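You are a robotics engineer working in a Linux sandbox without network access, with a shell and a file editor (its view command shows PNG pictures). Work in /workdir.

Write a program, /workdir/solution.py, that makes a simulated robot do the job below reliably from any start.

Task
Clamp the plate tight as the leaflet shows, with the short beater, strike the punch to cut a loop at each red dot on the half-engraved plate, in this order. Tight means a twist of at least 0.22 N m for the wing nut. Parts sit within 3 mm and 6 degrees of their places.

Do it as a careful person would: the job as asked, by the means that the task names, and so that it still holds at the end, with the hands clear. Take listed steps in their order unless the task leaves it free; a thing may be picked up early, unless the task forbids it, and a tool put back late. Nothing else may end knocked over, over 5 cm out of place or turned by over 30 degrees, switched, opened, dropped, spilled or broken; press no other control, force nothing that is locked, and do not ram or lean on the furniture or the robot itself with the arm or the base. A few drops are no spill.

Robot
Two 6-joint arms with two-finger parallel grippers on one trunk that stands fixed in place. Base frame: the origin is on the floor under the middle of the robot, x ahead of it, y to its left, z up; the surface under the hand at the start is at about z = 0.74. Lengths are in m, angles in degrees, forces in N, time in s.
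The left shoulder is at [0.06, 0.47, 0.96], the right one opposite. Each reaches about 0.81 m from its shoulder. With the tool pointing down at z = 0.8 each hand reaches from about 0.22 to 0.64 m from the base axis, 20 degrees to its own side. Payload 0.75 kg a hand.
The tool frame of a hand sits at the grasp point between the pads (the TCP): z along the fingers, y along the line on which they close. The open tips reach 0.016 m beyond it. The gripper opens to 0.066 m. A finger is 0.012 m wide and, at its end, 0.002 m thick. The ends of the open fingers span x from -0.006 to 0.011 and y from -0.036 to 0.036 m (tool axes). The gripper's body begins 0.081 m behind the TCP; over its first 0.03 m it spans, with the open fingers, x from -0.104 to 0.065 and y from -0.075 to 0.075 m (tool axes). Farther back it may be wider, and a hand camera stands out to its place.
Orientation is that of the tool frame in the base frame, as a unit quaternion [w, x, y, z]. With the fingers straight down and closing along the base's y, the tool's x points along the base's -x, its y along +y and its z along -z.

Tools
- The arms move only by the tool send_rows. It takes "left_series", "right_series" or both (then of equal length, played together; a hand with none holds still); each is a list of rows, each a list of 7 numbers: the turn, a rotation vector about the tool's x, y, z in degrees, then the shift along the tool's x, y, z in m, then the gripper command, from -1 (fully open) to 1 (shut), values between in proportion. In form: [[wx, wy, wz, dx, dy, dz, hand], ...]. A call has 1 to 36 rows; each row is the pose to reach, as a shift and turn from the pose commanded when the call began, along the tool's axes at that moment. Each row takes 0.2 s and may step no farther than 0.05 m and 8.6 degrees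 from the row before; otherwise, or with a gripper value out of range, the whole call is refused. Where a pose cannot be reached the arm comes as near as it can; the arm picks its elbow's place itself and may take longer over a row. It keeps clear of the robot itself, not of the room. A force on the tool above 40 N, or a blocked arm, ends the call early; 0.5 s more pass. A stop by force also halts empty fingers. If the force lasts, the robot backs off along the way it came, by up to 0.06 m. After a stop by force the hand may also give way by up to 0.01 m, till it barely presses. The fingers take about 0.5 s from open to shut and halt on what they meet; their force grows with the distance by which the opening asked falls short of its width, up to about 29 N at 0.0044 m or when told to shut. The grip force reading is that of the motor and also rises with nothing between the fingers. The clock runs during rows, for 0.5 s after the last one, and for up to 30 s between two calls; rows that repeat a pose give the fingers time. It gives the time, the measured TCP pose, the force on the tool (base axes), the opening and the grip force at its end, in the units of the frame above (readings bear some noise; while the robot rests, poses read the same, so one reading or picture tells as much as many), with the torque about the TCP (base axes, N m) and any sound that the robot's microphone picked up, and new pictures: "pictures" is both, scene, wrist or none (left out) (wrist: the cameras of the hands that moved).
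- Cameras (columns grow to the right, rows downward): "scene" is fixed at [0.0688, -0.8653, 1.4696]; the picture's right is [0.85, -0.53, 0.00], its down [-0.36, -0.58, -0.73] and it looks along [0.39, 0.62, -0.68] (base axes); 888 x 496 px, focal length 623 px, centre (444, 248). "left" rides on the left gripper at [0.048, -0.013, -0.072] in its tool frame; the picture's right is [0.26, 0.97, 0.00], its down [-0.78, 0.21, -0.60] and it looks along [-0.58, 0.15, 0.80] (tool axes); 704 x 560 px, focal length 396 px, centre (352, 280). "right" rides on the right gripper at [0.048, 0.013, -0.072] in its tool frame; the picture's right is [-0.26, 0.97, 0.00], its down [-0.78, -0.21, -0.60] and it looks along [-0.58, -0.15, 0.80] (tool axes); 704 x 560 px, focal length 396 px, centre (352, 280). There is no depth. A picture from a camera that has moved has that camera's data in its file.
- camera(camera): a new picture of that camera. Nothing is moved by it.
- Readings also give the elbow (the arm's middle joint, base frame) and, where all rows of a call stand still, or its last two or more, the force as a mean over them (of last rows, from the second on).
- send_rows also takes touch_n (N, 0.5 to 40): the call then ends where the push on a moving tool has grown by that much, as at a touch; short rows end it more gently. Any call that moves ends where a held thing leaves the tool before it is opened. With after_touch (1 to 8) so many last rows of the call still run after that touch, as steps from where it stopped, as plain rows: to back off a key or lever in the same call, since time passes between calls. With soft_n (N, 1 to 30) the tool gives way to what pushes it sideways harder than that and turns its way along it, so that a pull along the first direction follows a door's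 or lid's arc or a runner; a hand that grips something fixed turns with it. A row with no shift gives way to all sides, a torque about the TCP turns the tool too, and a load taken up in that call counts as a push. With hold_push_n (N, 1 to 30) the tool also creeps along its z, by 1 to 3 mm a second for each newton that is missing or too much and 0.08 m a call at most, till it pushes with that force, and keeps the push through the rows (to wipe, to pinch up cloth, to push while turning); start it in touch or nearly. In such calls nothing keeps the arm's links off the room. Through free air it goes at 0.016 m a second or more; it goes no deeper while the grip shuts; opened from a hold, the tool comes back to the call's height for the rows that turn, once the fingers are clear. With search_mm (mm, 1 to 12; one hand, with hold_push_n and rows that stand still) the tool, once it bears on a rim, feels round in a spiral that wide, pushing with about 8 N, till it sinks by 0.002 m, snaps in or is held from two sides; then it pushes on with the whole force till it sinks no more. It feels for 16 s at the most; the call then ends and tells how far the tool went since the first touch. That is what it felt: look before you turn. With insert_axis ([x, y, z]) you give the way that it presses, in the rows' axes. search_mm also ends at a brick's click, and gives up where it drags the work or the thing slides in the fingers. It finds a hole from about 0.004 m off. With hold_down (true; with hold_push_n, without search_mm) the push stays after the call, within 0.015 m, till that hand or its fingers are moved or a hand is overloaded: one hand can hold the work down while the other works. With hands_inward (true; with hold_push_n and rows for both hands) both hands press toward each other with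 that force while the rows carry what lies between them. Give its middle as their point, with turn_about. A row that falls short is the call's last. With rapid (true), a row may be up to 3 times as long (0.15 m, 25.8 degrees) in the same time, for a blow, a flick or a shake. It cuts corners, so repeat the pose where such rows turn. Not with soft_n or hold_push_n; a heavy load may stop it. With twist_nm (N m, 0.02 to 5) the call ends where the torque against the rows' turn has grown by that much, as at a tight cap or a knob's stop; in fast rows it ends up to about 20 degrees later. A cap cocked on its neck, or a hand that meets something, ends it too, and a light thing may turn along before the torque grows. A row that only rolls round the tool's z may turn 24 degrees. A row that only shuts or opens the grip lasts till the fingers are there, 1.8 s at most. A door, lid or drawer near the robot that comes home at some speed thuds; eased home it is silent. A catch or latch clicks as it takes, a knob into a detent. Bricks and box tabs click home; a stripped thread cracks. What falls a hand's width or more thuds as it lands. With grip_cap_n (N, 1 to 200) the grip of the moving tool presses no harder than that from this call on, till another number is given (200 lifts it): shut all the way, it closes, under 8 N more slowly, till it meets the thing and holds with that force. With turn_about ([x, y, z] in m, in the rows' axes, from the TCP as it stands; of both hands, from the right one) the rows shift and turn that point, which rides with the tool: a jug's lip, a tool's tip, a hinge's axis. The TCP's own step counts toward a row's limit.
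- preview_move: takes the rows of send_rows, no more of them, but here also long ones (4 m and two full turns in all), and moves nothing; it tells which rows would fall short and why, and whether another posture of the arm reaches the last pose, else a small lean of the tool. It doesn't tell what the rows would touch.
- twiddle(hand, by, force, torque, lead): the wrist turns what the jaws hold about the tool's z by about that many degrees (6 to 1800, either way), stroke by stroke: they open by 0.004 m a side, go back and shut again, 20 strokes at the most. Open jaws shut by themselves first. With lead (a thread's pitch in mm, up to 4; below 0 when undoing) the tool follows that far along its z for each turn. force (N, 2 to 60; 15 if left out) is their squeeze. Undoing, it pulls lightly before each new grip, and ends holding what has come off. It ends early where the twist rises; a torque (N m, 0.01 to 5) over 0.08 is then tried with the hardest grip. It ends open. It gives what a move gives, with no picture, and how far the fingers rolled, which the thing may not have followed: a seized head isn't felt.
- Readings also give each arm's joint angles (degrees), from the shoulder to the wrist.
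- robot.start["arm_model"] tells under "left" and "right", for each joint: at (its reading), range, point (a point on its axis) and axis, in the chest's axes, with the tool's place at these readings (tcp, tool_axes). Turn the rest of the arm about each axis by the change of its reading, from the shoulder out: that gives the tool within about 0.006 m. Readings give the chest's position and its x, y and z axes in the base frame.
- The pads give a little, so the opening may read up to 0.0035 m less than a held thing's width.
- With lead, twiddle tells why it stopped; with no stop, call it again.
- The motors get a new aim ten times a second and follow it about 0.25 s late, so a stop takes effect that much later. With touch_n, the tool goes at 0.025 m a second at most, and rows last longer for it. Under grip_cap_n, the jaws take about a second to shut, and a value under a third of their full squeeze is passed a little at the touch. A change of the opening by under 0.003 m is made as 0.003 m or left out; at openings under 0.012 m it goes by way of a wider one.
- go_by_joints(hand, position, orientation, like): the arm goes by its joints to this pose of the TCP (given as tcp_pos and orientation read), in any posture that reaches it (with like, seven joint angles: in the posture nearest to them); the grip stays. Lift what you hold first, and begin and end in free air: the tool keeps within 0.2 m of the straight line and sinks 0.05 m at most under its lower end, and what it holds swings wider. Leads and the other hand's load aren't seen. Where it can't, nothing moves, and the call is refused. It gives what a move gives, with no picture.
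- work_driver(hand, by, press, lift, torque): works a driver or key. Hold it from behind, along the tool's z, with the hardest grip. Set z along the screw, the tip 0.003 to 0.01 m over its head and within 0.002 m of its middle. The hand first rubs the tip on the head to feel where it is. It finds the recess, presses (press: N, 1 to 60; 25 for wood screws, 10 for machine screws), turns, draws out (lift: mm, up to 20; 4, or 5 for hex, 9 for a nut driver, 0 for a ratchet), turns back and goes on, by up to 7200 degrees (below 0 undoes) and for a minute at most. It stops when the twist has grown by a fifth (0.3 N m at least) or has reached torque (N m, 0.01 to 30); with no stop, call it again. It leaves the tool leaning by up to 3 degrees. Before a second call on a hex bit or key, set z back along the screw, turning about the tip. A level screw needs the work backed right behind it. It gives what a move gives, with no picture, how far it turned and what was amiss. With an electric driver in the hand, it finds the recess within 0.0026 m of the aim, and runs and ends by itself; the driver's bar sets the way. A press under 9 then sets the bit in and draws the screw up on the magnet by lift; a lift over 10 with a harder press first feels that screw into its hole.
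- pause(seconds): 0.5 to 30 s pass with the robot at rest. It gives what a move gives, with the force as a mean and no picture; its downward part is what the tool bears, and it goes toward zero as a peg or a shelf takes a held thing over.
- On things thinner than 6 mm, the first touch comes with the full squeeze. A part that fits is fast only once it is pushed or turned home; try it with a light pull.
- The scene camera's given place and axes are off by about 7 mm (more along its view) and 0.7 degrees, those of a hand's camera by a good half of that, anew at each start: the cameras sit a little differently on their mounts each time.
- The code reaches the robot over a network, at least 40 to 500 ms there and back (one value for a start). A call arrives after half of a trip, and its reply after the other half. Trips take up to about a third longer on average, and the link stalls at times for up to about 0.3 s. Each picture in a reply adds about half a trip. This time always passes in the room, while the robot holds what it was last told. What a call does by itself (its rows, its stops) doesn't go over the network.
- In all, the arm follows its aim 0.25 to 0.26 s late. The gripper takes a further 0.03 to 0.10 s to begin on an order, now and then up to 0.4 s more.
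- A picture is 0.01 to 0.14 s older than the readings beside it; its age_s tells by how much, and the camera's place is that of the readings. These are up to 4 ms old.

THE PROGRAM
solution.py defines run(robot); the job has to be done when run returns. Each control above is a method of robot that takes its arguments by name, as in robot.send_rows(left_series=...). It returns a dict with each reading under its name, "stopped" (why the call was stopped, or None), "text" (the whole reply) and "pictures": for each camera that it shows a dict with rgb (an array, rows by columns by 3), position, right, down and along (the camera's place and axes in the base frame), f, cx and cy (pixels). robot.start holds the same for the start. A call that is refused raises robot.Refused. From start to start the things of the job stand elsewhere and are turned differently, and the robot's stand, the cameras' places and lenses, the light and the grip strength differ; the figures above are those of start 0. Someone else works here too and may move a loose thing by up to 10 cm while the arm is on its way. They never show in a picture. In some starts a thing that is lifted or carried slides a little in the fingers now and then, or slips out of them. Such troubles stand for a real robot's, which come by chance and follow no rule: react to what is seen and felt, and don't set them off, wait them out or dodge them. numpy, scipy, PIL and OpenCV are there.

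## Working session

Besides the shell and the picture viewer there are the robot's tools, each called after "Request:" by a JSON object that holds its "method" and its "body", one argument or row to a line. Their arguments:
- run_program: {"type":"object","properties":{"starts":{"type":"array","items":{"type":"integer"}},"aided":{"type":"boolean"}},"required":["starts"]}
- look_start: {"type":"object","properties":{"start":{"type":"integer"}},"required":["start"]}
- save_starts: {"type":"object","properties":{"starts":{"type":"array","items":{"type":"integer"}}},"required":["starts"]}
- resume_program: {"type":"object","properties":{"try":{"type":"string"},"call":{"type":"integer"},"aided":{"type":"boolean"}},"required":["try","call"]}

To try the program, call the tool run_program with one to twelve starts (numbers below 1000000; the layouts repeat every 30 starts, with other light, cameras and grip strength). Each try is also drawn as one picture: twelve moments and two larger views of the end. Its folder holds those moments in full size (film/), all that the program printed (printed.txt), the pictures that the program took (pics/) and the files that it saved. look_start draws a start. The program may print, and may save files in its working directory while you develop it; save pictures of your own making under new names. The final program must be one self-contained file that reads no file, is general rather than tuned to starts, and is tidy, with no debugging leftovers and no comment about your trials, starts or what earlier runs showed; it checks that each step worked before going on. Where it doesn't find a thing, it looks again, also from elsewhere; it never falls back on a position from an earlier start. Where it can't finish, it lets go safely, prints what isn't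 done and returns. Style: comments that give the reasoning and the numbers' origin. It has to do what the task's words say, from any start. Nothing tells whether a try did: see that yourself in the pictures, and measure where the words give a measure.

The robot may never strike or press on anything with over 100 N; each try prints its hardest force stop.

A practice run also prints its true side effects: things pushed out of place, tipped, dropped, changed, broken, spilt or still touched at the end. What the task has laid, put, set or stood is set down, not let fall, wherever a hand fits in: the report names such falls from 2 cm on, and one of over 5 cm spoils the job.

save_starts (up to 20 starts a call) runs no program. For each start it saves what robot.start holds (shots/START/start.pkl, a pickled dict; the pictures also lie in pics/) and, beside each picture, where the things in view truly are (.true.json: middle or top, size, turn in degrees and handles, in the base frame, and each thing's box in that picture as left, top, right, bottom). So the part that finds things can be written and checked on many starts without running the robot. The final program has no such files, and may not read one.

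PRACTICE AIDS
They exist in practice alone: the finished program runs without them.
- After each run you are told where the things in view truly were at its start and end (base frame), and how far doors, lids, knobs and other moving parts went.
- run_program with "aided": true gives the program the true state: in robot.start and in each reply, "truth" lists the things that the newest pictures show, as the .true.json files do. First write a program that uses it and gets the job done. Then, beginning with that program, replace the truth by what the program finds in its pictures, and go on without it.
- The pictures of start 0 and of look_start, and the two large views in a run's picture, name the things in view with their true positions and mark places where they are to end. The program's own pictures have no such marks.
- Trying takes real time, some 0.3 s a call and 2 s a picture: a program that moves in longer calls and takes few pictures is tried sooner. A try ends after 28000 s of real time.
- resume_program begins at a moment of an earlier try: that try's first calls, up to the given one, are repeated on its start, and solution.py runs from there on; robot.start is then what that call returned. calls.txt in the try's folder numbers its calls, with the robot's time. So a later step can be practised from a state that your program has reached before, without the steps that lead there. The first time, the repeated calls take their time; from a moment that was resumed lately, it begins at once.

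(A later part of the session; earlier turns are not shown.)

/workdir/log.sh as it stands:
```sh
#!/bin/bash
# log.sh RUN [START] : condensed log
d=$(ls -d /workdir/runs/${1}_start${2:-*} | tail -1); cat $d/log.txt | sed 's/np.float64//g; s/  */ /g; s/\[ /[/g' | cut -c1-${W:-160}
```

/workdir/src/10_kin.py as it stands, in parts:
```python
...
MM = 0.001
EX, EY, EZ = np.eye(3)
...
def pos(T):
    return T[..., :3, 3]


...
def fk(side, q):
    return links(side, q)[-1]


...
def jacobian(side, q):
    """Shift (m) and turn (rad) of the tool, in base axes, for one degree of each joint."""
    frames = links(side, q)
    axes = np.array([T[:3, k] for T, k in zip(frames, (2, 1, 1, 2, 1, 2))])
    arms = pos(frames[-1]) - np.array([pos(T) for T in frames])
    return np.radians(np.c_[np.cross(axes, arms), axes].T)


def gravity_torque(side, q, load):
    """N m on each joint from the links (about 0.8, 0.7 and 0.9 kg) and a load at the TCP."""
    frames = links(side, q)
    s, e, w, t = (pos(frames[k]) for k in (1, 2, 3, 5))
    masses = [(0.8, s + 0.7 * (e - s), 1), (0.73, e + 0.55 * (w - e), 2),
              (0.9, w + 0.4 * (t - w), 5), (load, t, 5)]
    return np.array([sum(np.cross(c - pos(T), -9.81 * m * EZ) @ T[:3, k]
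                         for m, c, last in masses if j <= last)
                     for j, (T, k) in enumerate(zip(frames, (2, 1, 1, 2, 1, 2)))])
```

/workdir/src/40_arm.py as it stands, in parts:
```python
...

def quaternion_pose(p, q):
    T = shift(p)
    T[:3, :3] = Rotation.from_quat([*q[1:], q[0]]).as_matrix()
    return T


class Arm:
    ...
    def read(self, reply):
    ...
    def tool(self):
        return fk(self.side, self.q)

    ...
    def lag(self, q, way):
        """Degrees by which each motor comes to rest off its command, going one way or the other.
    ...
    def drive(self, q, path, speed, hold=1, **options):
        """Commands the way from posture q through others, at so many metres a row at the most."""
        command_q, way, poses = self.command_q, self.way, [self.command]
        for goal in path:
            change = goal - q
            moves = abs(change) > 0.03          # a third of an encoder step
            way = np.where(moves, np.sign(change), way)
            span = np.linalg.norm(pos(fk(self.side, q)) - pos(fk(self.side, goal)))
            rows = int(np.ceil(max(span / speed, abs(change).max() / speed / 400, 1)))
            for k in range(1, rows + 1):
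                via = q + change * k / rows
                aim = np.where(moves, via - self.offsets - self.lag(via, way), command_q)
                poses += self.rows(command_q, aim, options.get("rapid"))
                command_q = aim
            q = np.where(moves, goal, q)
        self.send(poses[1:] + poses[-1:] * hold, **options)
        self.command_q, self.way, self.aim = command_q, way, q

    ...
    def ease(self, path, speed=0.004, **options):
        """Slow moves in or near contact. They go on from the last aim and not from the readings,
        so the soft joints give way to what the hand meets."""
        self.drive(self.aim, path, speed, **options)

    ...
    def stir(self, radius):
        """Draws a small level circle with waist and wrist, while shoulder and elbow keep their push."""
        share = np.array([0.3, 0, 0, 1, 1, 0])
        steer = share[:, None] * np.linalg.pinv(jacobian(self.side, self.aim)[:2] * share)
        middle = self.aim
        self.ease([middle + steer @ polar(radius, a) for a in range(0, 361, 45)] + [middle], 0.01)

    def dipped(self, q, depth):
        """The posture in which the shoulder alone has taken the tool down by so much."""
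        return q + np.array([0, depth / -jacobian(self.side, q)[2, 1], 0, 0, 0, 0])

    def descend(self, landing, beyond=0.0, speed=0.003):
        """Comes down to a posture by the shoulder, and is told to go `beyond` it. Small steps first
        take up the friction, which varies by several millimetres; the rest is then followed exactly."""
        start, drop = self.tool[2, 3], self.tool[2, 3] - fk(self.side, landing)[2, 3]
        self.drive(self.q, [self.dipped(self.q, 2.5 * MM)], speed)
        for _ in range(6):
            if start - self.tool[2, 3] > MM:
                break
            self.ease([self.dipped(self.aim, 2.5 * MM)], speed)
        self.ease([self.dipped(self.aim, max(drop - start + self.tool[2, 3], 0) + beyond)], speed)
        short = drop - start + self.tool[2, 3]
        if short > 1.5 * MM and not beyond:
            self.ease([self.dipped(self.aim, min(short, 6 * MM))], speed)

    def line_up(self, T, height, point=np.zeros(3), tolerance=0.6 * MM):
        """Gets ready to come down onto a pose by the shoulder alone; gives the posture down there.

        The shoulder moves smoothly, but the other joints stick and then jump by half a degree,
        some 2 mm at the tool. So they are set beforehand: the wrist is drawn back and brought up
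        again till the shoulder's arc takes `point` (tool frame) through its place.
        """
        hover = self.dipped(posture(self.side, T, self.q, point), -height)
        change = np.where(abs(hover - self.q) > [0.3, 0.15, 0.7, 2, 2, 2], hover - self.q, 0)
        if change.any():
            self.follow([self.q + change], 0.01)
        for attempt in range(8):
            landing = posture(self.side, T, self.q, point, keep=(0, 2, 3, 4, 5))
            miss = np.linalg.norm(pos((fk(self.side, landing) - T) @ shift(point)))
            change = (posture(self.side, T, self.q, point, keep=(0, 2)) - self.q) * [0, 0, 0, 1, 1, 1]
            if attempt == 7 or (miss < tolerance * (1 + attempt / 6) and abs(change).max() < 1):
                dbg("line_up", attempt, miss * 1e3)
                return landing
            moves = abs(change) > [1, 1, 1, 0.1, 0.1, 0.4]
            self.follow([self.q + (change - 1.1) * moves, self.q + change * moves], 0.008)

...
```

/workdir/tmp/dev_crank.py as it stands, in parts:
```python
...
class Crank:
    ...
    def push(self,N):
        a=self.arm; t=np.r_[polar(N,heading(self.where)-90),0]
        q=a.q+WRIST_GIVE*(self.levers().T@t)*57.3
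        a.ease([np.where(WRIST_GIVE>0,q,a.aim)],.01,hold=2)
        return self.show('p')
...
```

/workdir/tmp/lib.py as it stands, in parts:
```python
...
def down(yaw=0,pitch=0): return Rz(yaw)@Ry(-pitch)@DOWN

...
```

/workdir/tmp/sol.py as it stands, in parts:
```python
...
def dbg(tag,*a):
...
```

```bash
cd /workdir; W=150 ./log.sh 044 107 | awk '/plan anvil/,/STATE p0/' | grep -v "TEXT\|line_up"; W=150 ./log.sh 044 103 | awk '/plan anvil/,/STATE p0/' | grep -v "TEXT\|line_up"; W=150 ./log.sh 044 103 | awk '/plan post/,/STATE p3/' | grep -v "TEXT\|line_up" | head -22
```

```text
[64 168s] plan anvil left True 1.723 1.723 0 37 38
[67 184s] take anvil m0.93/196 [-2.1 -1.9 0.2] #2
[70 189s] at [0.13 -0.35 -0.32] [-0.09 -0.67 -0.04]
[71 190s] width 0.0492
[75 200s] align anvil m0.65/186 m0.95/178 [-1.07 -0.56 0.63] [11.39 -0.06 19.57] #3
[79 206s] align anvil m0.71/188 m0.92/189 [-1.47 -0.53 0.73] [11.54 -0.09 19.25] #4
[84 213s] align anvil m0.62/193 m0.89/187 [-1.2 -0.41 0.99] [12.59 -0.91 16.79] #5
[89 220s] align anvil m0.66/192 m0.87/174 [-1.43 -0.43 0.9 ] [12.96 -1.18 16.28] #6
[91 223s] press 5.192 2.5 [-7.7 11.6 6.6] [-0.05 -0.52]
[92 226s] press 4.811 2.5 [-5.3 10.2 5.2] [-0.05 -1.09]
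[93 229s] press 3.706 2.5 [-5.3 9.1 10. ] [-0.79 -1.1 ]
[94 232s] press 2.62 2.5 [-6.4 12.5 3.1] [-1.05 -1.17]
[101 245s] align anvil m0.69/191 m0.95/186 [-0.91 -0.44 0.7 ] [13.5 0.01 17.68] #7
[105 250s] align anvil m0.58/196 m0.91/185 [-1.16 -0.56 0.92] [14.53 -0.82 15.16] #8
[107 253s] align anvil m0.63/195 m0.85/170 [-1.29 -0.55 0.82] [14.97 -1.09 14.54] #9
[111 259s] align anvil m0.62/196 m0.82/165 [-1.34 -0.57 0.76] [15.09 -1.61 13.92] #10
[113 262s] press 7.022 2.5 [-7.4 14. 4.9] [1.66 -1.1 ]
[114 265s] press 7.146 2.5 [-1.8 6.2 4.9] [2.81 -3.1 ]
[115 268s] press 7.152 2.5 [-1.9 4.1 5.5] [3.03 -3.53]
[116 271s] press 7.31 2.5 [2.1 0.3 5.6] [2.59 -4.23]
[121 280s] align anvil m0.75/193 m0.94/190 [-1.06 -0.5 0.7 ] [13.05 -0.09 17.98] #11
[124 284s] align anvil m0.60/196 m0.93/169 [-1.2 -0.51 0.59] [13.77 -0.73 16.08] #12
[131 294s] align anvil m0.61/196 m0.93/172 [-1.07 -0.46 0.93] [14.1 -0.92 15.56] #13
[136 301s] align anvil m0.65/182 m0.78/186 [-1.19 -0.47 0.6 ] [10.69 0.38 20.65] #14
[138 304s] press 5.27 2.5 [-1.8 3.4 3.9] [0.3 0.19]
[139 307s] press 4.669 2.5 [6.3 -8. 3.7] [1.77 -0.73]
[140 310s] press 4.789 2.5 [-4.4 9.3 1.9] [1.48 -0.62]
[141 313s] press 3.771 2.5 [2.8 -1.1 2.2] [2.23 -1.07]
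[147 324s] align anvil m0.62/192 m0.97/172 [-0.88 -0.4 0.65] [13.09 -0.05 17.95] #15
[150 328s] align anvil m0.60/196 m0.93/171 [-1.11 -0.51 0.58] [13.78 -0.72 16.08] #16
[151 329s] align anvil m0.62/195 m0.92/174 [-1.08 -0.46 0.69] [13.89 -0.81 15.92] #17
[153 332s] press 4.49 2.5 [-7.4 9.2 2.7] [-1.13 -0.85]
[154 335s] press 2.21 2.5 [-1.2 0.3 6. ] [-1.43 -0.62]
[155 337s] press 2.154 2.8 [-14.7 23.5 7.7] [-1.17 -0.98]
[155 337s] seat 2.154 [-14.7 23.5 7.7]
[159 342s] inspect anvil m0.88/99 m0.95/167 [0.3 0.22 0.3 0.46 0.73 0.01] #18
[159 342s] met anvil [-0.21 -0.67 0.19] 0.07453 -37.5
[159 342s] STATE p0 at call 159
[47 100s] plan anvil left True 0.3909 0.3909 0 10 10
[49 135s] take anvil m0.69/191 [1.6 -2. -0.9] #1
[53 140s] at [-0.29 -0.31 -0.56] [0.46 -0.21 -0.31]
[54 142s] width 0.049
[59 152s] align anvil m0.91/183 m0.97/163 [0.05 -0.39 0.42] [7.68 0.08 19.11] #2
[63 157s] align anvil m0.94/184 m0.93/150 [0.18 -0.35 0.57] [7.77 0.07 19.03] #3
[65 159s] press 3.364 2.5 [-2.1 1. 0.8] [0.18 0.5 ]
[66 162s] press 3.135 2.5 [0.6 0.5 6.5] [0.6 -0.29]
[67 165s] press 2.839 2.5 [-3.3 2.5 4.7] [0.22 -0.62]
[68 168s] press 2.708 2.5 [5.4 -6. 8.8] [0.34 -0.79]
[78 183s] align anvil m0.90/184 m0.97/159 [0.33 -0.17 0.59] [8.02 0.07 19.02] #4
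[82 188s] align anvil m0.90/183 m0.95/154 [0.27 -0.23 0.64] [8.07 0.04 18.94] #5
[83 189s] align anvil m0.91/183 m0.94/154 [0.28 -0.36 0.61] [8.07 0.04 18.95] #6
[85 192s] press 4.075 2.5 [-4.5 5. 1.7] [-0.68 0.55]
[86 194s] press 3.06 2.5 [-4. 5.9 3.2] [0.42 -0.14]
[87 197s] press 2.587 2.5 [-1. 1.7 3.1] [-0.14 -0.71]
[88 200s] press 2.462 2.5 [0.7 -1.1 4.2] [-0.19 -0.66]
[89 202s] press 2.258 2.8 [1.1 0.5 15.6] [0.05 -0.8 ]
[89 202s] seat 2.258 [1.1 0.5 15.6]
[93 207s] inspect anvil m0.95/124 m0.95/205 [0.3 0.22 0.41 0.67 0.59 0.01] #7
[93 207s] met anvil [-0.38 -0.4 -0.32] 0.6044 -45
[93 207s] STATE p0 at call 93
[141 294s] plan post left True 2.58 2.58 0 38 38
[143 305s] take post m0.77/112 [1.5 -2.6 1.9] #17
[146 309s] at [-0.64 -0.03 -0.05] [-0.26 -2.85 2.37]
[147 311s] width 0.0163
[153 324s] align post m0.74/82 m0.79/126 [-0.77 0.89 0.5 ] [24.46 0.07 24.27] #18
[155 326s] align post m0.61/87 m0.65/40 [-0.64 0.55 0.49] [25.3 -0.16 23.41] #19
[161 334s] align post m0.57/79 m0.39/57 [-0.64 0.55 0.49] [24.9 -0.02 23.89] #20
[164 337s] align post m0.58/93 m0.58/71 [-0.23 0.59 0.52] [25.34 -0.11 21.71] #21
[166 340s] press 9.345 6.7 [-6.6 6.7 5.2] [1.31 0.55]
[167 343s] press 9.513 6.7 [-0.7 3.4 5.3] [1.97 -1.02]
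[168 346s] press 9.313 6.7 [-0.6 2.3 5.7] [1.46 -0.8 ]
[169 349s] press 9.465 6.7 [-3.1 4.8 6.5] [3.06 -1.08]
[177 362s] align post m0.76/84 m0.80/122 [-0.58 0.7 -0.17] [22.48 0.16 25.59] #22
[180 366s] align post m0.68/82 m0.72/119 [-0.54 0.52 -0.23] [22.29 0.15 25.96] #23
[181 367s] align post m0.74/78 m0.82/121 [-0.34 0.5 -0.18] [22.26 0.17 26.5 ] #24
[183 369s] press 7.013 6.7 [-3.5 4.5 2.5] [0.5 1.48]
[184 372s] press 3.981 6.7 [2.3 -1. 2.3] [0.46 0.44]
[185 374s] press -0.2325 2.8 [-6.2 6.8 5.6] [0.79 0.35]
[185 374s] seat -0.2325 [-6.2 6.8 5.6]
[189 380s] inspect post m0.64/56 m0.81/102 [0.72 0.29 0.98 0.54 1.64 0.01] #25
[189 380s] met post [0.38 0.29 -0.56] 1.539 -10.01
[189 380s] STATE p3 at call 189
```

```bash
cd /workdir; ls runs | tail -14; cat src/dev_u.py; for r in 045 046 047; do echo == $r; W=170 ./log.sh $r | grep -v TEXT | head -30; done
```

```text
044_start98
045_start97
046_start98
047_start98
048_start98
049_start98
050_start98
051_start98
052_start98
053_start98
054_start98
055_start98
056_start1
057_start98

def run(robot):
    robot=Counting(robot)
    a=Arm(robot,'left'); b=Arm(robot,'right'); b.sync(PARKED)
    base=np.array([-20,50,40,37,58,-66.])
    def show(tag):
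        c=ik(a.side,a.command); LOG('%s cmd %s motors-cmd %s F %s'%(tag,c.round(1),(a.motors-c).round(2),a.force))
    for q3 in (30,26,22,18,14):
        a.sync(base); show('sync')
        for k,q in enumerate([base+[0,(40-q3)/2,q3-40,0,(40-q3)/2,0]]*3+[base]):
            a.send([fk('left',q)]*2); show('to %d'%q[2])
    LOG(a.reply['text']); LOG(str([k for k in a.reply]))
    a.sync(base); T=shift(.03,-.02,0)@a.command
    a.send([T]*2); show('beyond'); LOG(a.reply['text'])
    a.send([fk('left',base)]*2); show('back')
== 045
== 046
== 047cat: /workdir/runs/045_start97/log.txt: No such file or directory
cat: /workdir/runs/046_start98/log.txt: No such file or directory
cat: /workdir/runs/047_start98/log.txt: No such file or directory
```

```bash
cd /workdir; for r in 045_start97 046_start98 047_start98 048_start98; do echo == $r; ls runs/$r | head -8 | tr '\n' ' '; cat runs/$r/printed.txt | sed 's/  */ /g' | cut -c1-150 | head -42; done
```

```text
== 045_start97
calls.txt film film.png pics printed.txt solution.py ok [ 32.71 43.64 55.53 39.36 66.82 -82. ] 0.03 [-11. -6.7 0. ] [7.6 5.7 0.4]
ok [ 32.71 43.64 55.53 39.36 66.82 -82. ] 0.015 [-11.2 -8.2 -1.5] [8.3 5.1 0.7]
ok [ 29.31 52.77 40.55 42.54 80.93 -90.9 ] 0.03 [-14.9 -8.6 -1.4] [8.7 5.3 0.2]
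ok [ 29.31 52.77 40.55 42.54 80.93 -90.9 ] 0.015 [-15. -7.5 -1.5] [8.8 5.1 0. ]
ok [ 36. 47. 45. 25. 64. -54.] 0.03 [-13.4 -9.8 -2.2] [7.5 6. 0.5]
ok [ 36. 47. 45. 25. 64. -54.] 0.015 [-13.2 -8.6 -1.3] [8.3 5.3 0.4]
ok [ 30.11 56.12 34.91 44.09 68.8 -81.56] 0.03 [-15.5 -9. -2.1] [9.2 5.2 0.6]
ok [ 30.11 56.12 34.91 44.09 68.8 -81.56] 0.015 [-14.2 -8.3 -0.5] [7.7 6.1 0.7]
ok [ 31.09 57.8 23. 33.15 93.25 -75.35] 0.03 [-12.9 -7.4 -2.3] [7.7 4.9 1.1]
ok [ 31.09 57.8 23. 33.15 93.25 -75.35] 0.015 [-12.2 -7.2 -1.9] [8.6 5. 0.4]
== 046_start98
calls.txt film film.png pics printed.txt solution.py [ 36. 50.32 44.72 24.64 63.5 -54.05] [-5.6 -6.1 -3.5]
[ 36.03 51.21 44.97 24.42 63.54 -54.07] [ 0.8 0.3 -1.9]
touch [ 39.6 41.61 70.69 107.94 55.09 -118.15] top [ 39.6 27.43 70.69 107.94 55.09 -118.15]
[[ 36.03 51.21 44.97 24.42 63.54 -54.07]
 [ 39.6 27.43 70.69 107.94 55.09 -118.15]]
1 [ 0.11 1.57 0.67 -0.89 -0.6 -0.28] [ 0.52 -0.02 0.89] [18.9 14.7 -7.4] [-0.16, 0.12, 0.07] [-1.0, 0.1, 7.3]
2 [ 0.11 3.03 0.3 -1.26 0.26 0.22] [ 0.51 -0.01 0.89] [ 15.5 11.6 -10.1] [0.05, -0.17, -0.09] [-1.6, 1.5, 7.2]
stopped in row 4 (right hand): the force on the tool passed its limit at 40 N (the readings are from after the stop); the commanded pose is now the me
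left_tcp_pos: [0.4554, 0.0623, 0.8586]
left_orientation: [0.61, 0.065, 0.789, -0.006]
left_ft_force: [0.4, -1.0, 0.7]
left_ft_torque: [0.0, 0.14, -0.06]
left_gripper_width: 0.0103
left_grasp_force: 32.7
left_joint angles: [62.5, 42.8, 0.0, 97.2, -106.2, 57.9, 136.2]
left_elbow: [0.1741, 0.25, 1.14]
right_tcp_pos: [0.495, 0.0013, 0.8813]
right_orientation: [-0.217, 0.68, -0.657, -0.242]
right_ft_force: [-5.4, -4.0, -4.3]
right_ft_torque: [0.13, -0.13, -0.13]
right_gripper_width: 0.0466
right_grasp_force: 33.5
right_joint angles: [38.2, 51.2, 0.0, 50.9, 36.1, 59.9, -67.4]
right_elbow: [0.273, -0.302, 1.102]
right joints allow a turn about the tool's z of: [240.0, -100.0]
chest position: [-0.0001, 0.0001, 0.9599]
chest axes: [[1.0, 0.0, 0.0], [0.0, 1.0, 0.0], [0.0, 0.0, 1.0]]
stops so far: 1, the hardest at 40 N
stopped in row 4 (right hand): the force on the tool passed its limit at 40 N (the readings are from after the stop); the commanded pose is now the me
== 047_start98
calls.txt film film.png pics printed.txt solution.py sync [ 36.01 51.23 44.85 24.42 63.7 -54.15] 11.769538549929683 [-0.99 -0.42]
1 moved -0.94 [ 3.2 2.4 -3. ] [-1.65 -0.27]
2 moved -0.94 [ 7. 4.6 -4.6] [-2.51 -0.08]
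3 moved -0.92 [14.5 10.5 -5.8] [-2.62 1.49]
4 moved -0.80 [18.4 14.8 -5.7] [-2.35 2.54]
5 moved -0.75 [24.7 18.6 -6.9] [-2.62 3.65]
6 moved -0.68 [28.2 21.5 -8.3] [-3.24 4.06]
stop [ 36.02 50.95 45.24 24.11 63.74 -54.08]
sync [ 36.06 52.03 52.97 24.28 63.64 -53.97] 11.506269067129361 [-0.28 0.22]
1 moved -0.82 [ 2.1 3.3 -4.2] [-2.09 -0.44]
2 moved -0.80 [ 0. 0.1 -7.4] [-4.25 -2.22]
3 moved -0.59 [ 9.9 7.6 -7.9] [-3.05 0.83]
4 moved 0.18 [ 7. 4.8 -8.4] [-4.07 -0.59]
5 moved 1.08 [ 7.1 5.3 -7.4] [-3.64 -0.35]
6 moved 2.53 [14.2 11.3 -5.5] [-1.86 2.38]
7 moved 3.45 [13.7 9.7 -5.1] [-1.92 2.06]
8 moved 4.42 [ 5.2 4.7 -8.6] [-4.56 -1.2 ]
9 moved 5.08 [ 1.2 0.5 -9.1] [-5.29 -2.74]
10 moved 6.38 [13.2 10.6 -5. ] [-2.41 1.74]
sync [ 35.76 45.07 64.69 24.12 63.33 -53.67] 10.840977207995879 [-0.38 -0.23]
1 moved -0.69 [ 9.7 5.7 -1.6] [0.28 2.58]
2 moved -0.67 [12.8 7.4 -5.6] [-1.55 2.37]
3 moved -0.61 [ 5.5 3.3 -9.2] [-4.25 -0.83]
4 moved 0.18 [ 7.7 4. -7.3] [-3.17 0.16]
5 moved 0.97 [ 7.1 4.1 -7.9] [-3.77 -0.36]
6 moved 1.97 [ 7.4 5.4 -6.9] [-3.18 0.18]
7 moved 3.03 [ 4.4 3.8 -8.3] [-4.27 -1.18]
8 moved 3.73 [ 1.3 0.8 -9. ] [-4.85 -2.4 ]
9 moved 4.54 [ 0.7 1.3 -9. ] [-4.85 -2.46]
10 moved 5.71 [ 7.3 5. -6.9] [-3.51 -0.16]
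== 048_start98
calls.txt film film.png pics printed.txt solution.py 0 [ 0.01 0.94 0.28 -0.28 0.03 0.01] [ 0.27 -1.41 -0.68 0.17 0.07 -0.03]
2 [-0.02 0.96 0.53 -0.36 0.11 0.01] [ 1.15 -1.74 1.5 0.21 2.44 -0.03]
4 [ 0. 0.92 0.56 -0.38 0.15 0.11] [ 1.23 -2.63 2.08 0.3 3.52 0.03]
5 [ 0.02 0.83 0.55 -0.48 0.16 0.11] [ 0.91 -5.22 -0.22 0.44 2.53 -0.01]
5 [ 0.05 0.77 0.55 -0.48 0.12 0.12] [ 0.79 -5.33 -0.22 0.42 2.55 -0. ]
every row is in reach
e -2 [ 0.05 0.63 -1.35 -0.5 0.24 0.14] [ 1.14 -5.64 -2.33 0.8 0.57 0. ] 11.8
e -4 [ 0.05 0.53 -3.72 -0.51 0.44 0.13] [ 0.45 -5.34 -2.38 0.59 0.34 0. ] 11.85
e -6 [ 0.05 0.39 -6.15 -0.52 0.65 0.13] [ 0.24 -6.14 -3.37 0.69 -0.39 0.01] 11.88
e 0 [ 0.05 -0.03 -0.66 -0.27 0.72 0.03] [ 0.99 -2.17 2.15 0.19 3.45 0.03] 11.75
e 2 [ 0.06 -0.05 1.38 -0.6 0.56 0.33] [ 0.82 -3.6 -0.35 0.51 1.63 0.01] 11.69
e 4 [ 0.06 -0.27 3.65 -0.47 0.45 0.2 ] [ 1.13 -2.86 1.84 0.25 3.29 0.02] 11.62
e 6 [ 0.04 -0.52 6.12 -0.43 0.44 0.22] [ 1.13 -3.04 1.76 0.13 3.21 -0.04] 11.53
e 8 [ 0.06 -0.68 8.63 -0.31 -0.06 -0.14] [ 0.85 -2.87 1.01 0.19 2.41 -0.03] 11.45
```

```bash
cd /workdir; sed -n '/^class Shape/,$p' src/20_shapes.py | cut -c1-170; sed -n '/^def freedom/,/^def [a-z_]*(/p;/^def fit_shape/,/^class Chart/p' src/30_vision.py | head -90
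```

```text
class Shape:
    def __init__(self, solids, rims=(), outlined=None, hollow=None, blur=1.2):
        """`outlined`: the solids whose outline is looked for; `hollow`: radius and floor of a hole;
        `blur`: pixels by which an edge may lie off the outline."""
        self.solids, self.rims, self.hollow, self.blur = list(solids), list(rims), hollow, blur
        self.outlined = self.solids if outlined is None else list(outlined)
        self.corners = np.concatenate([s.corners for s in self.solids])
        self.middle = (self.corners.min(0) + self.corners.max(0)) / 2
        self.radius = np.linalg.norm(self.corners - self.middle, axis=1).max()

    def plain(self, blur):
        """The shape for views in which its colour is lost in shade or glare: any edge will do."""
        return Shape([Solid(solid.corners / MM) for solid in self.solids], blur=blur)


def cover(solid, step):
    """Points on a solid's surface, about `step` apart, its corners among them."""
    found = []
    for a, b, c in solid.corners[ConvexHull(solid.corners).simplices]:
        n = int(max(np.linalg.norm([a - b, b - c, c - a], axis=1)) / step * 1.5) + 1
        u, v = np.nonzero(np.add.outer(np.arange(n + 1), np.arange(n + 1)) <= n)
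        found.append(a + np.outer(u / n, b - a) + np.outer(v / n, c - a))
    found = np.concatenate(found)
    return np.r_[solid.corners, found[np.unique(np.floor(found / step), axis=0, return_index=True)[1]]]


# Contrasts of the materials against the grey table and the brown block.
GOLD, BLUE, BROWN, PALE = (0.25, 0, 0.8), (0, -0.6, -0.6), (0, 1.5, 0), (1, 0, 0)
STEEL_ON_WOOD, TEAL = (0.15, -1.2, 0), (0, -1, 0)

# The block's frame is at the middle of its top, with x towards the stud farthest from the robot.
BLOCK_HEIGHT, BLOCK_RADIUS = 30, 151.4
STUD_CIRCLE, STUD_HEIGHT, SOCKET_CIRCLE, SOCKET_HEIGHT, SCREW_CIRCLE = 108, 68.4, 135, 9.5, 125
STATIONS = (0, 120, -120)


def polar(radius, degrees):
    return radius * np.array([np.cos(np.radians(degrees)), np.sin(np.radians(degrees))])


def block_shape(stud_contrast):
    slab = Solid(lathe([(BLOCK_RADIUS, -BLOCK_HEIGHT), (BLOCK_RADIUS, -1)], n=72))
    seen = [Solid(lathe([(53.4, 0), (53.4, 4.7)], n=72), PALE)]
    dark = tuple(-np.array(PALE))
    rims = [Rim(BLOCK_RADIUS, -1, "far", BROWN), Rim(25.5, 5.3, "near", dark), Rim(25.5, 0, "far", dark)]
    for a in STATIONS:
        seen.append(Solid(lathe([(12.6, 0), (12.6, SOCKET_HEIGHT)], polar(SOCKET_CIRCLE, a)), (0.4, 0, 0.6)))
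        seen.append(Solid(lathe([(3.85, 0), (3.85, STUD_HEIGHT - 1), (2.9, STUD_HEIGHT)],
                                polar(STUD_CIRCLE, a), 24), stud_contrast))
        rims.append(Rim(5.5, 0.5, "all", (0.5, -1, 0), polar(SCREW_CIRCLE, a + 60)))
    return Shape([slab] + seen, rims, outlined=seen)


BLOCK = block_shape(STEEL_ON_WOOD)
BLOCK_CLOSE = block_shape(None)                 # seen from low down, a stud has anything behind it


def turned_shape(radius, height, chamfer):
    """A steel cylinder. Its colour is the table's, but the top's chamfer always shows."""
    profile = [(radius - chamfer, 0), (radius, chamfer), (radius, height - chamfer), (radius - chamfer, height)]
    return Shape([Solid(lathe(profile))],
                 [Rim(radius, height - chamfer, "near", PALE), Rim(radius, chamfer, "near", PALE, facing=-1)],
                 blur=1.9)


def beater_section(x, half_width, height, radius, inset=0):
    """Corners of a cut across the beater: a box with round edges."""
    return np.concatenate([circle(radius - inset, x, (y, z), 12)[:, [2, 0, 1]]
                           for y in (radius - half_width, half_width - radius) for z in (radius, height - radius)])


# Every part's frame is at the middle of its foot, with z up as it sits in the finished job.
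ANVIL = turned_shape(25, 18, 1)
POST = turned_shape(9, 40, 1)
RING = Shape([Solid(lathe([(70.4, 0), (72, 1.6), (72, 16.4), (70.4, 18)], n=72), BROWN)],
             [Rim(54.5, 16.4, "near", (0, -1.5, 0)), Rim(54.5, 1.6, "far", (0, -1.5, 0))], hollow=(54.5, 0))
DOT_CIRCLE, DOT_ANGLES, PLATE_FLOOR = 52, (154, 180, 206), 9
DOTS = np.array([[*polar(DOT_CIRCLE, a), PLATE_FLOOR] for a in DOT_ANGLES]) * MM
PLATE = Shape([Solid(lathe([(74, 0), (80, 8), (85.5, 26), (84, 28)], n=72))],
              [Rim(85.1, 26.4, "all", (0.7, 0, 0.6)), Rim(82.6, 26.4, "all", (-0.7, 0, -0.3))]
              + [Rim(3, PLATE_FLOOR, "all", (0, 1, -0.5), polar(DOT_CIRCLE, a)) for a in DOT_ANGLES],
              outlined=[], hollow=(77, PLATE_FLOOR))
STRAP = Shape([Solid(box((-34, 34), (-9, 9), (0, 12)), BLUE)],
              [Rim(4.5, 12, "all", (-1, 0, 0)), Rim(4.5, 0, "all", (-1, 0, 0), facing=-1)])
WING = ((6.8, 2.5), (16.2, 6.4), (20.8, 14), (20.2, 21.7), (19.2, 24.2), (15.9, 25.5), (12, 24.6), (6.9, 11))
NUT = Shape([Solid(lathe([(9.7, 0), (7.8, 10.8)], n=32), GOLD)]
            + [Solid([(s * x, y, z) for x, z in WING for y in (-2.3, 2.3)], GOLD) for s in (1, -1)])
BEATER = Shape([Solid(np.concatenate([beater_section(*s) for s in sections]), BROWN) for sections in (
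    ((125, 27.3, 44.3, 10, 5.5), (123.3, 27.3, 44.3, 10, 1.7), (119, 27.3, 44.3, 10), (68, 26.5, 43.3, 10),
     (-64, 15.9, 31, 7.5)),
    ((-63, 15.9, 31, 7.5), (-122, 15.8, 28.5, 7.5), (-125, 15.8, 28.5, 7.5, 2)))], blur=2)
PUNCH = Shape([Solid(lathe([(1, 10), (3.7, 21), (4.7, 30), (5.45, 46), (6.7, 97)], n=24), TEAL),
               Solid(lathe([(6.7, 97), (8.1, 113), (8.2, 117), (6.2, 119.3), (3, 120)], n=24)),
               Solid(lathe([(0.3, 0), (1, 10)], n=24))], blur=1.6)
STAND = Shape([Solid(lathe([(30, 0), (32, 2), (32, 40), (30, 42)]), (0, 0.6, 0.8))])
PUNCH_IN_STAND = 6 * MM                         # the floor of the stand's hole
LEAFLET = Shape([Solid([(x, y, z) for y in (-210, 210) for x, z in ((0, 0), (0, 8), (110, 265), (193, 0))], PALE)])

# The hand in tool axes. A finger is a wedge that thickens from its tip; it is given for a shut
# hand and moves out by half the opening. The slim one is what the hand's own camera sees of it.
TIP, PAD_X, MAX_OPENING = 16 * MM, 2.8 * MM, 0.066
FINGER = Solid(np.concatenate([box((2.8 - w, 2.8 + w), y, (z,)) for w, y, z in (
    (5, (0, 2), 16), (11, (0, 10), 0), (24, (3.5, 26), -30), (31, (5, 38), -46), (24, (7, 40), -66))]))
SLIM_FINGER = Solid(np.r_[box((-2.0, 7.7), (0, 2.1), (16,)), box((-28.5, 34.2), (7.0,), (-60,)),
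                          box((-18, 23.6), (33.3,), (-60,))], (-1, 0, 0))
FINGER_EDGES = (((16.3, 18.9, -25), (7.9, 2.5, 15)), ((6.7, 0.07, 16), (-1, -0.05, 15.7)),
                ((-2.4, 0.05, 14.7), (-16.3, 3.8, -25)))
HAND_BODY = [Solid(box((-26, 22), (-88, 88), (-93, -64))),                        # rail
             Solid(np.r_[box((20, 66), (-25, 25), (-86, -72)), box((40, 62), (-22, 22), (-64,))]),  # camera
             Solid(np.r_[box((-126, -40), (-38, 38), (-130, -108)), box((-116, -96), (-38, 38), (-88,))]),
             Solid(box((-42, 32), (-36, 36), (-215, -92)))]                        # motor and wrist

# The robot's own deck and turrets (base frame), as near as it lets a hand come to them.
TRUNK = Shape([Solid(box((0, 175), (-700, 700), (700, 833)))]
              + [Solid(lathe([(112, 700), (112, 990)], at[:2] / MM, 24)) for at in SHOULDER.values()])


def both_fingers(opening):
    return [flip @ shift(0, opening / 2, 0) for flip in (np.eye(4), np.diag([1, -1, 1, 1.0]))]


def arm_shapes(side, q, opening):
    """Forearm, hand and fingers as (shape, pose) pairs."""
    frames = links(side, q)
    return ([(Shape([Solid(lathe([(45, 0), (45, 330)], n=8))]), frames[2]), (Shape(HAND_BODY), frames[5])]
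            + [(Shape([FINGER]), frames[5] @ T) for T in both_fingers(opening)])
def freedom(shifts, turns, axes=np.eye(4)):
    """How far a fit may stray from its guess (mm, degrees, along some axes), as an information matrix."""
    A = np.kron(np.eye(2), axes[:3, :3])
    return A @ np.diag(np.r_[np.array(shifts) * MM, np.radians(turns)] ** -2.0) @ A.T


def fit_shape(views, shape, guess, prior, reaches=(12, 8, 5, 3, 3), others=(), start=None):
def fit_shape(views, shape, guess, prior, reaches=(12, 8, 5, 3, 3), others=(), start=None):
    """Moves a shape from a guessed pose till its outline lies on the edges in the views."""
    T = (guess if start is None else start).copy()
    match, count, H = 0.0, 0, prior
    for reach in reaches:
        pairs, count = [], 0
        for view in views:
            points, normals, contrasts = outline(view, shape, T)
            uv = view.project(apply(T, points))
            seen = view.inside(uv, 4)
            seen[seen] = ~view.hidden(apply(T, points[seen]), others)
            if seen.sum() >= 4:
                offsets, strength = view.find_edges(uv[seen], normals[seen], contrasts[seen], reach)
                # Bare steel on the grey table gives the faintest edges; grain stays under this.
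                edge = strength > np.where(contrasts[seen].any(1), 0.12, np.clip(14 * view.grain, 0.06, 0.12))
                target = uv[seen] + offsets[:, None] * normals[seen]
                edge &= contrasts[seen].any(1) | view.runs_across(target, normals[seen])
                pairs.append((view, points[seen][edge], normals[seen][edge], target[edge]))
                count += seen.sum()
        if not pairs:
            return Fit(T, 0.0, 0, prior)
        for _ in range(4):
            residual, slopes = [], []
            for view, points, normals, target in pairs:
                P = apply(T, points)
                v = (P - pos(view.camera)) @ view.camera[:3, :3]
                g = np.c_[normals, -(normals * v[:, :2]).sum(1) / v[:, 2]] * (view.f / v[:, 2:])
                g = g @ view.camera[:3, :3].T
                residual.append(((view.project(P) - target) * normals).sum(1))
                slopes.append(np.c_[g, np.cross(P - pos(T), g)])
            residual, slopes = np.concatenate(residual), np.concatenate(slopes)
            # Neighbouring points share their errors, so they count with three times their scatter.
            scatter = max(0.5, reach / 5)
            weight = 1 / (1 + (residual / scatter) ** 2) / (3 * scatter) ** 2
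            H = slopes.T * weight @ slopes + prior
            strayed = np.r_[pos(T) - pos(guess), untwist(T @ inv(guess))[3:]]
            step = -np.linalg.solve(H, slopes.T * weight @ residual + prior @ strayed)
            T = about(pos(T), twist(step)) @ T
        match = (abs(residual) < shape.blur).sum() / count
    return Fit(T, match, count, H)


class Chart:
```

```bash
cd /workdir; cp -r src /workdir/tmp/src_bak_s10; python3 - <<'E'
def sub(path,old,new,n=1):
    s=open(path).read(); assert s.count(old)==n,(path,old,s.count(old)); open(path,'w').write(s.replace(old,new))
s=open('src/10_kin.py').read()
a=s.index('    masses = [(0.8'); 
s=s[:a]+'''    masses = [(0.8, s + 0.7 * (e - s), 1), (0.73, e + 0.55 * (w - e), 2),
              (0.9, w + 0.4 * (t - w), 5), (load, t, 5)]
    return np.stack([sum((np.cross(c - pos(T), -9.81 * m * EZ) * T[..., :3, k]).sum(-1)
                         for m, c, last in masses if j <= last)
                     for j, (T, k) in enumerate(zip(frames, (2, 1, 1, 2, 1, 2)))], -1)


def lifting_reserve(side, q, load):
    """N m that the shoulder has to spare. It was measured to stall when it lifts against 11.7."""
    return 11.7 - gravity_torque(side, q, load)[..., 1]
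'''
open('src/10_kin.py','w').write(s)

p='src/40_arm.py'
sub(p,'''            rows = int(np.ceil(max(span / speed, abs(change).max() / speed / 400, 1)))
            for k in range(1, rows + 1):
                via = q + change * k / rows
''','''            rows, share = np.ceil(max(span / speed, abs(change).max() / speed / 400, 1)), 0.0
            while share < 0.999:
                step = 1 / rows
                if change[1] < -0.03 and not options.get("rapid"):
                    # A shoulder that is asked to lift faster than it can trips the force stop.
                    step = min(step, max(2 * lifting_reserve(self.side, q + change * share, self.load), 0.6) / -change[1])
                share = min(share + step, 1)
                via = q + change * share
''')
sub(p,'''        """Draws a small level circle with waist and wrist, while shoulder and elbow keep their push."""
        share = np.array([0.3, 0, 0, 1, 1, 0])
        steer = share[:, None] * np.linalg.pinv(jacobian(self.side, self.aim)[:2] * share)
''','''        """Draws a small circle with waist and wrist, while shoulder and elbow keep their push. The more
        level the hand, the flatter the circle, since the wrist would only bob it up and down."""
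        share = np.array([0.3, 0, 0, 1, 1, 0])
        slopes = jacobian(self.side, self.aim)[:3] * share * [[1], [1], [0.7]]
        steer = share[:, None] * np.linalg.pinv(np.r_[slopes, 0.2 * MM * np.eye(6)])[:, :2]
''')
s=open(p).read()
a=s.index('    def descend'); b=s.index('    def line_up')
s=s[:a]+'''    def descend(self, landing, beyond=0.0, speed=0.003):
        """Comes down to a posture by the shoulder, and is told to go `beyond` it. Small steps first
        take up the friction, which varies by several millimetres; the rest is then followed exactly."""
        start, drop = self.tool[2, 3], self.tool[2, 3] - fk(self.side, landing)[2, 3]
        # The first step starts from the present command, or half a degree short of where the shoulder should give.
        expected = self.lag(self.q, np.ones(6))[1]
        spare = (self.motors - self.command_q)[1] - expected if self.way[1] > 0 else 0.5
        self.aim = self.aim + SHOULDER_JOINT * (self.q - self.aim - spare)
        for _ in range(8):
            self.ease([self.dipped(self.aim, 2.5 * MM)], speed)
            if start - self.tool[2, 3] > MM:
                break
        dbg("descend", _, spare, (self.q - self.aim)[1], (start - self.tool[2, 3]) * 1e3, drop * 1e3)
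        self.learned[0, 1] = np.clip(self.learned[0, 1] + 0.5 * (self.q - self.aim)[1] * (_ < 7), -0.8, 0.8) if False else self.learned[0, 1]
        self.ease([self.dipped(self.aim, max(drop - start + self.tool[2, 3], 0) + beyond)], speed)
        short = drop - start + self.tool[2, 3]
        if short > 1.5 * MM and not beyond:
            self.ease([self.dipped(self.aim, min(short, 6 * MM))], speed)

'''+s[b:]
s=s.replace("        self.learned[0, 1] = np.clip(self.learned[0, 1] + 0.5 * (self.q - self.aim)[1] * (_ < 7), -0.8, 0.8) if False else self.learned[0, 1]\n","")
s=s.replace('''def quaternion_pose(p, q):''','''SHOULDER_JOINT = np.array([0, 1.0, 0, 0, 0, 0])


def quaternion_pose(p, q):''')
s=s.replace("return q + np.array([0, depth / -jacobian(self.side, q)[2, 1], 0, 0, 0, 0])","return q + SHOULDER_JOINT * depth / -jacobian(self.side, q)[2, 1]")
open(p,'w').write(s)
E
grep -n "def descend" -A22 src/40_arm.py | head -5
```

```text
180:    def descend(self, landing, beyond=0.0, speed=0.003):
181-        """Comes down to a posture by the shoulder, and is told to go `beyond` it. Small steps first
182-        take up the friction, which varies by several millimetres; the rest is then followed exactly."""
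183-        start, drop = self.tool[2, 3], self.tool[2, 3] - fk(self.side, landing)[2, 3]
184-        # The first step starts from the present command, or half a degree short of where the shoulder should give.
```

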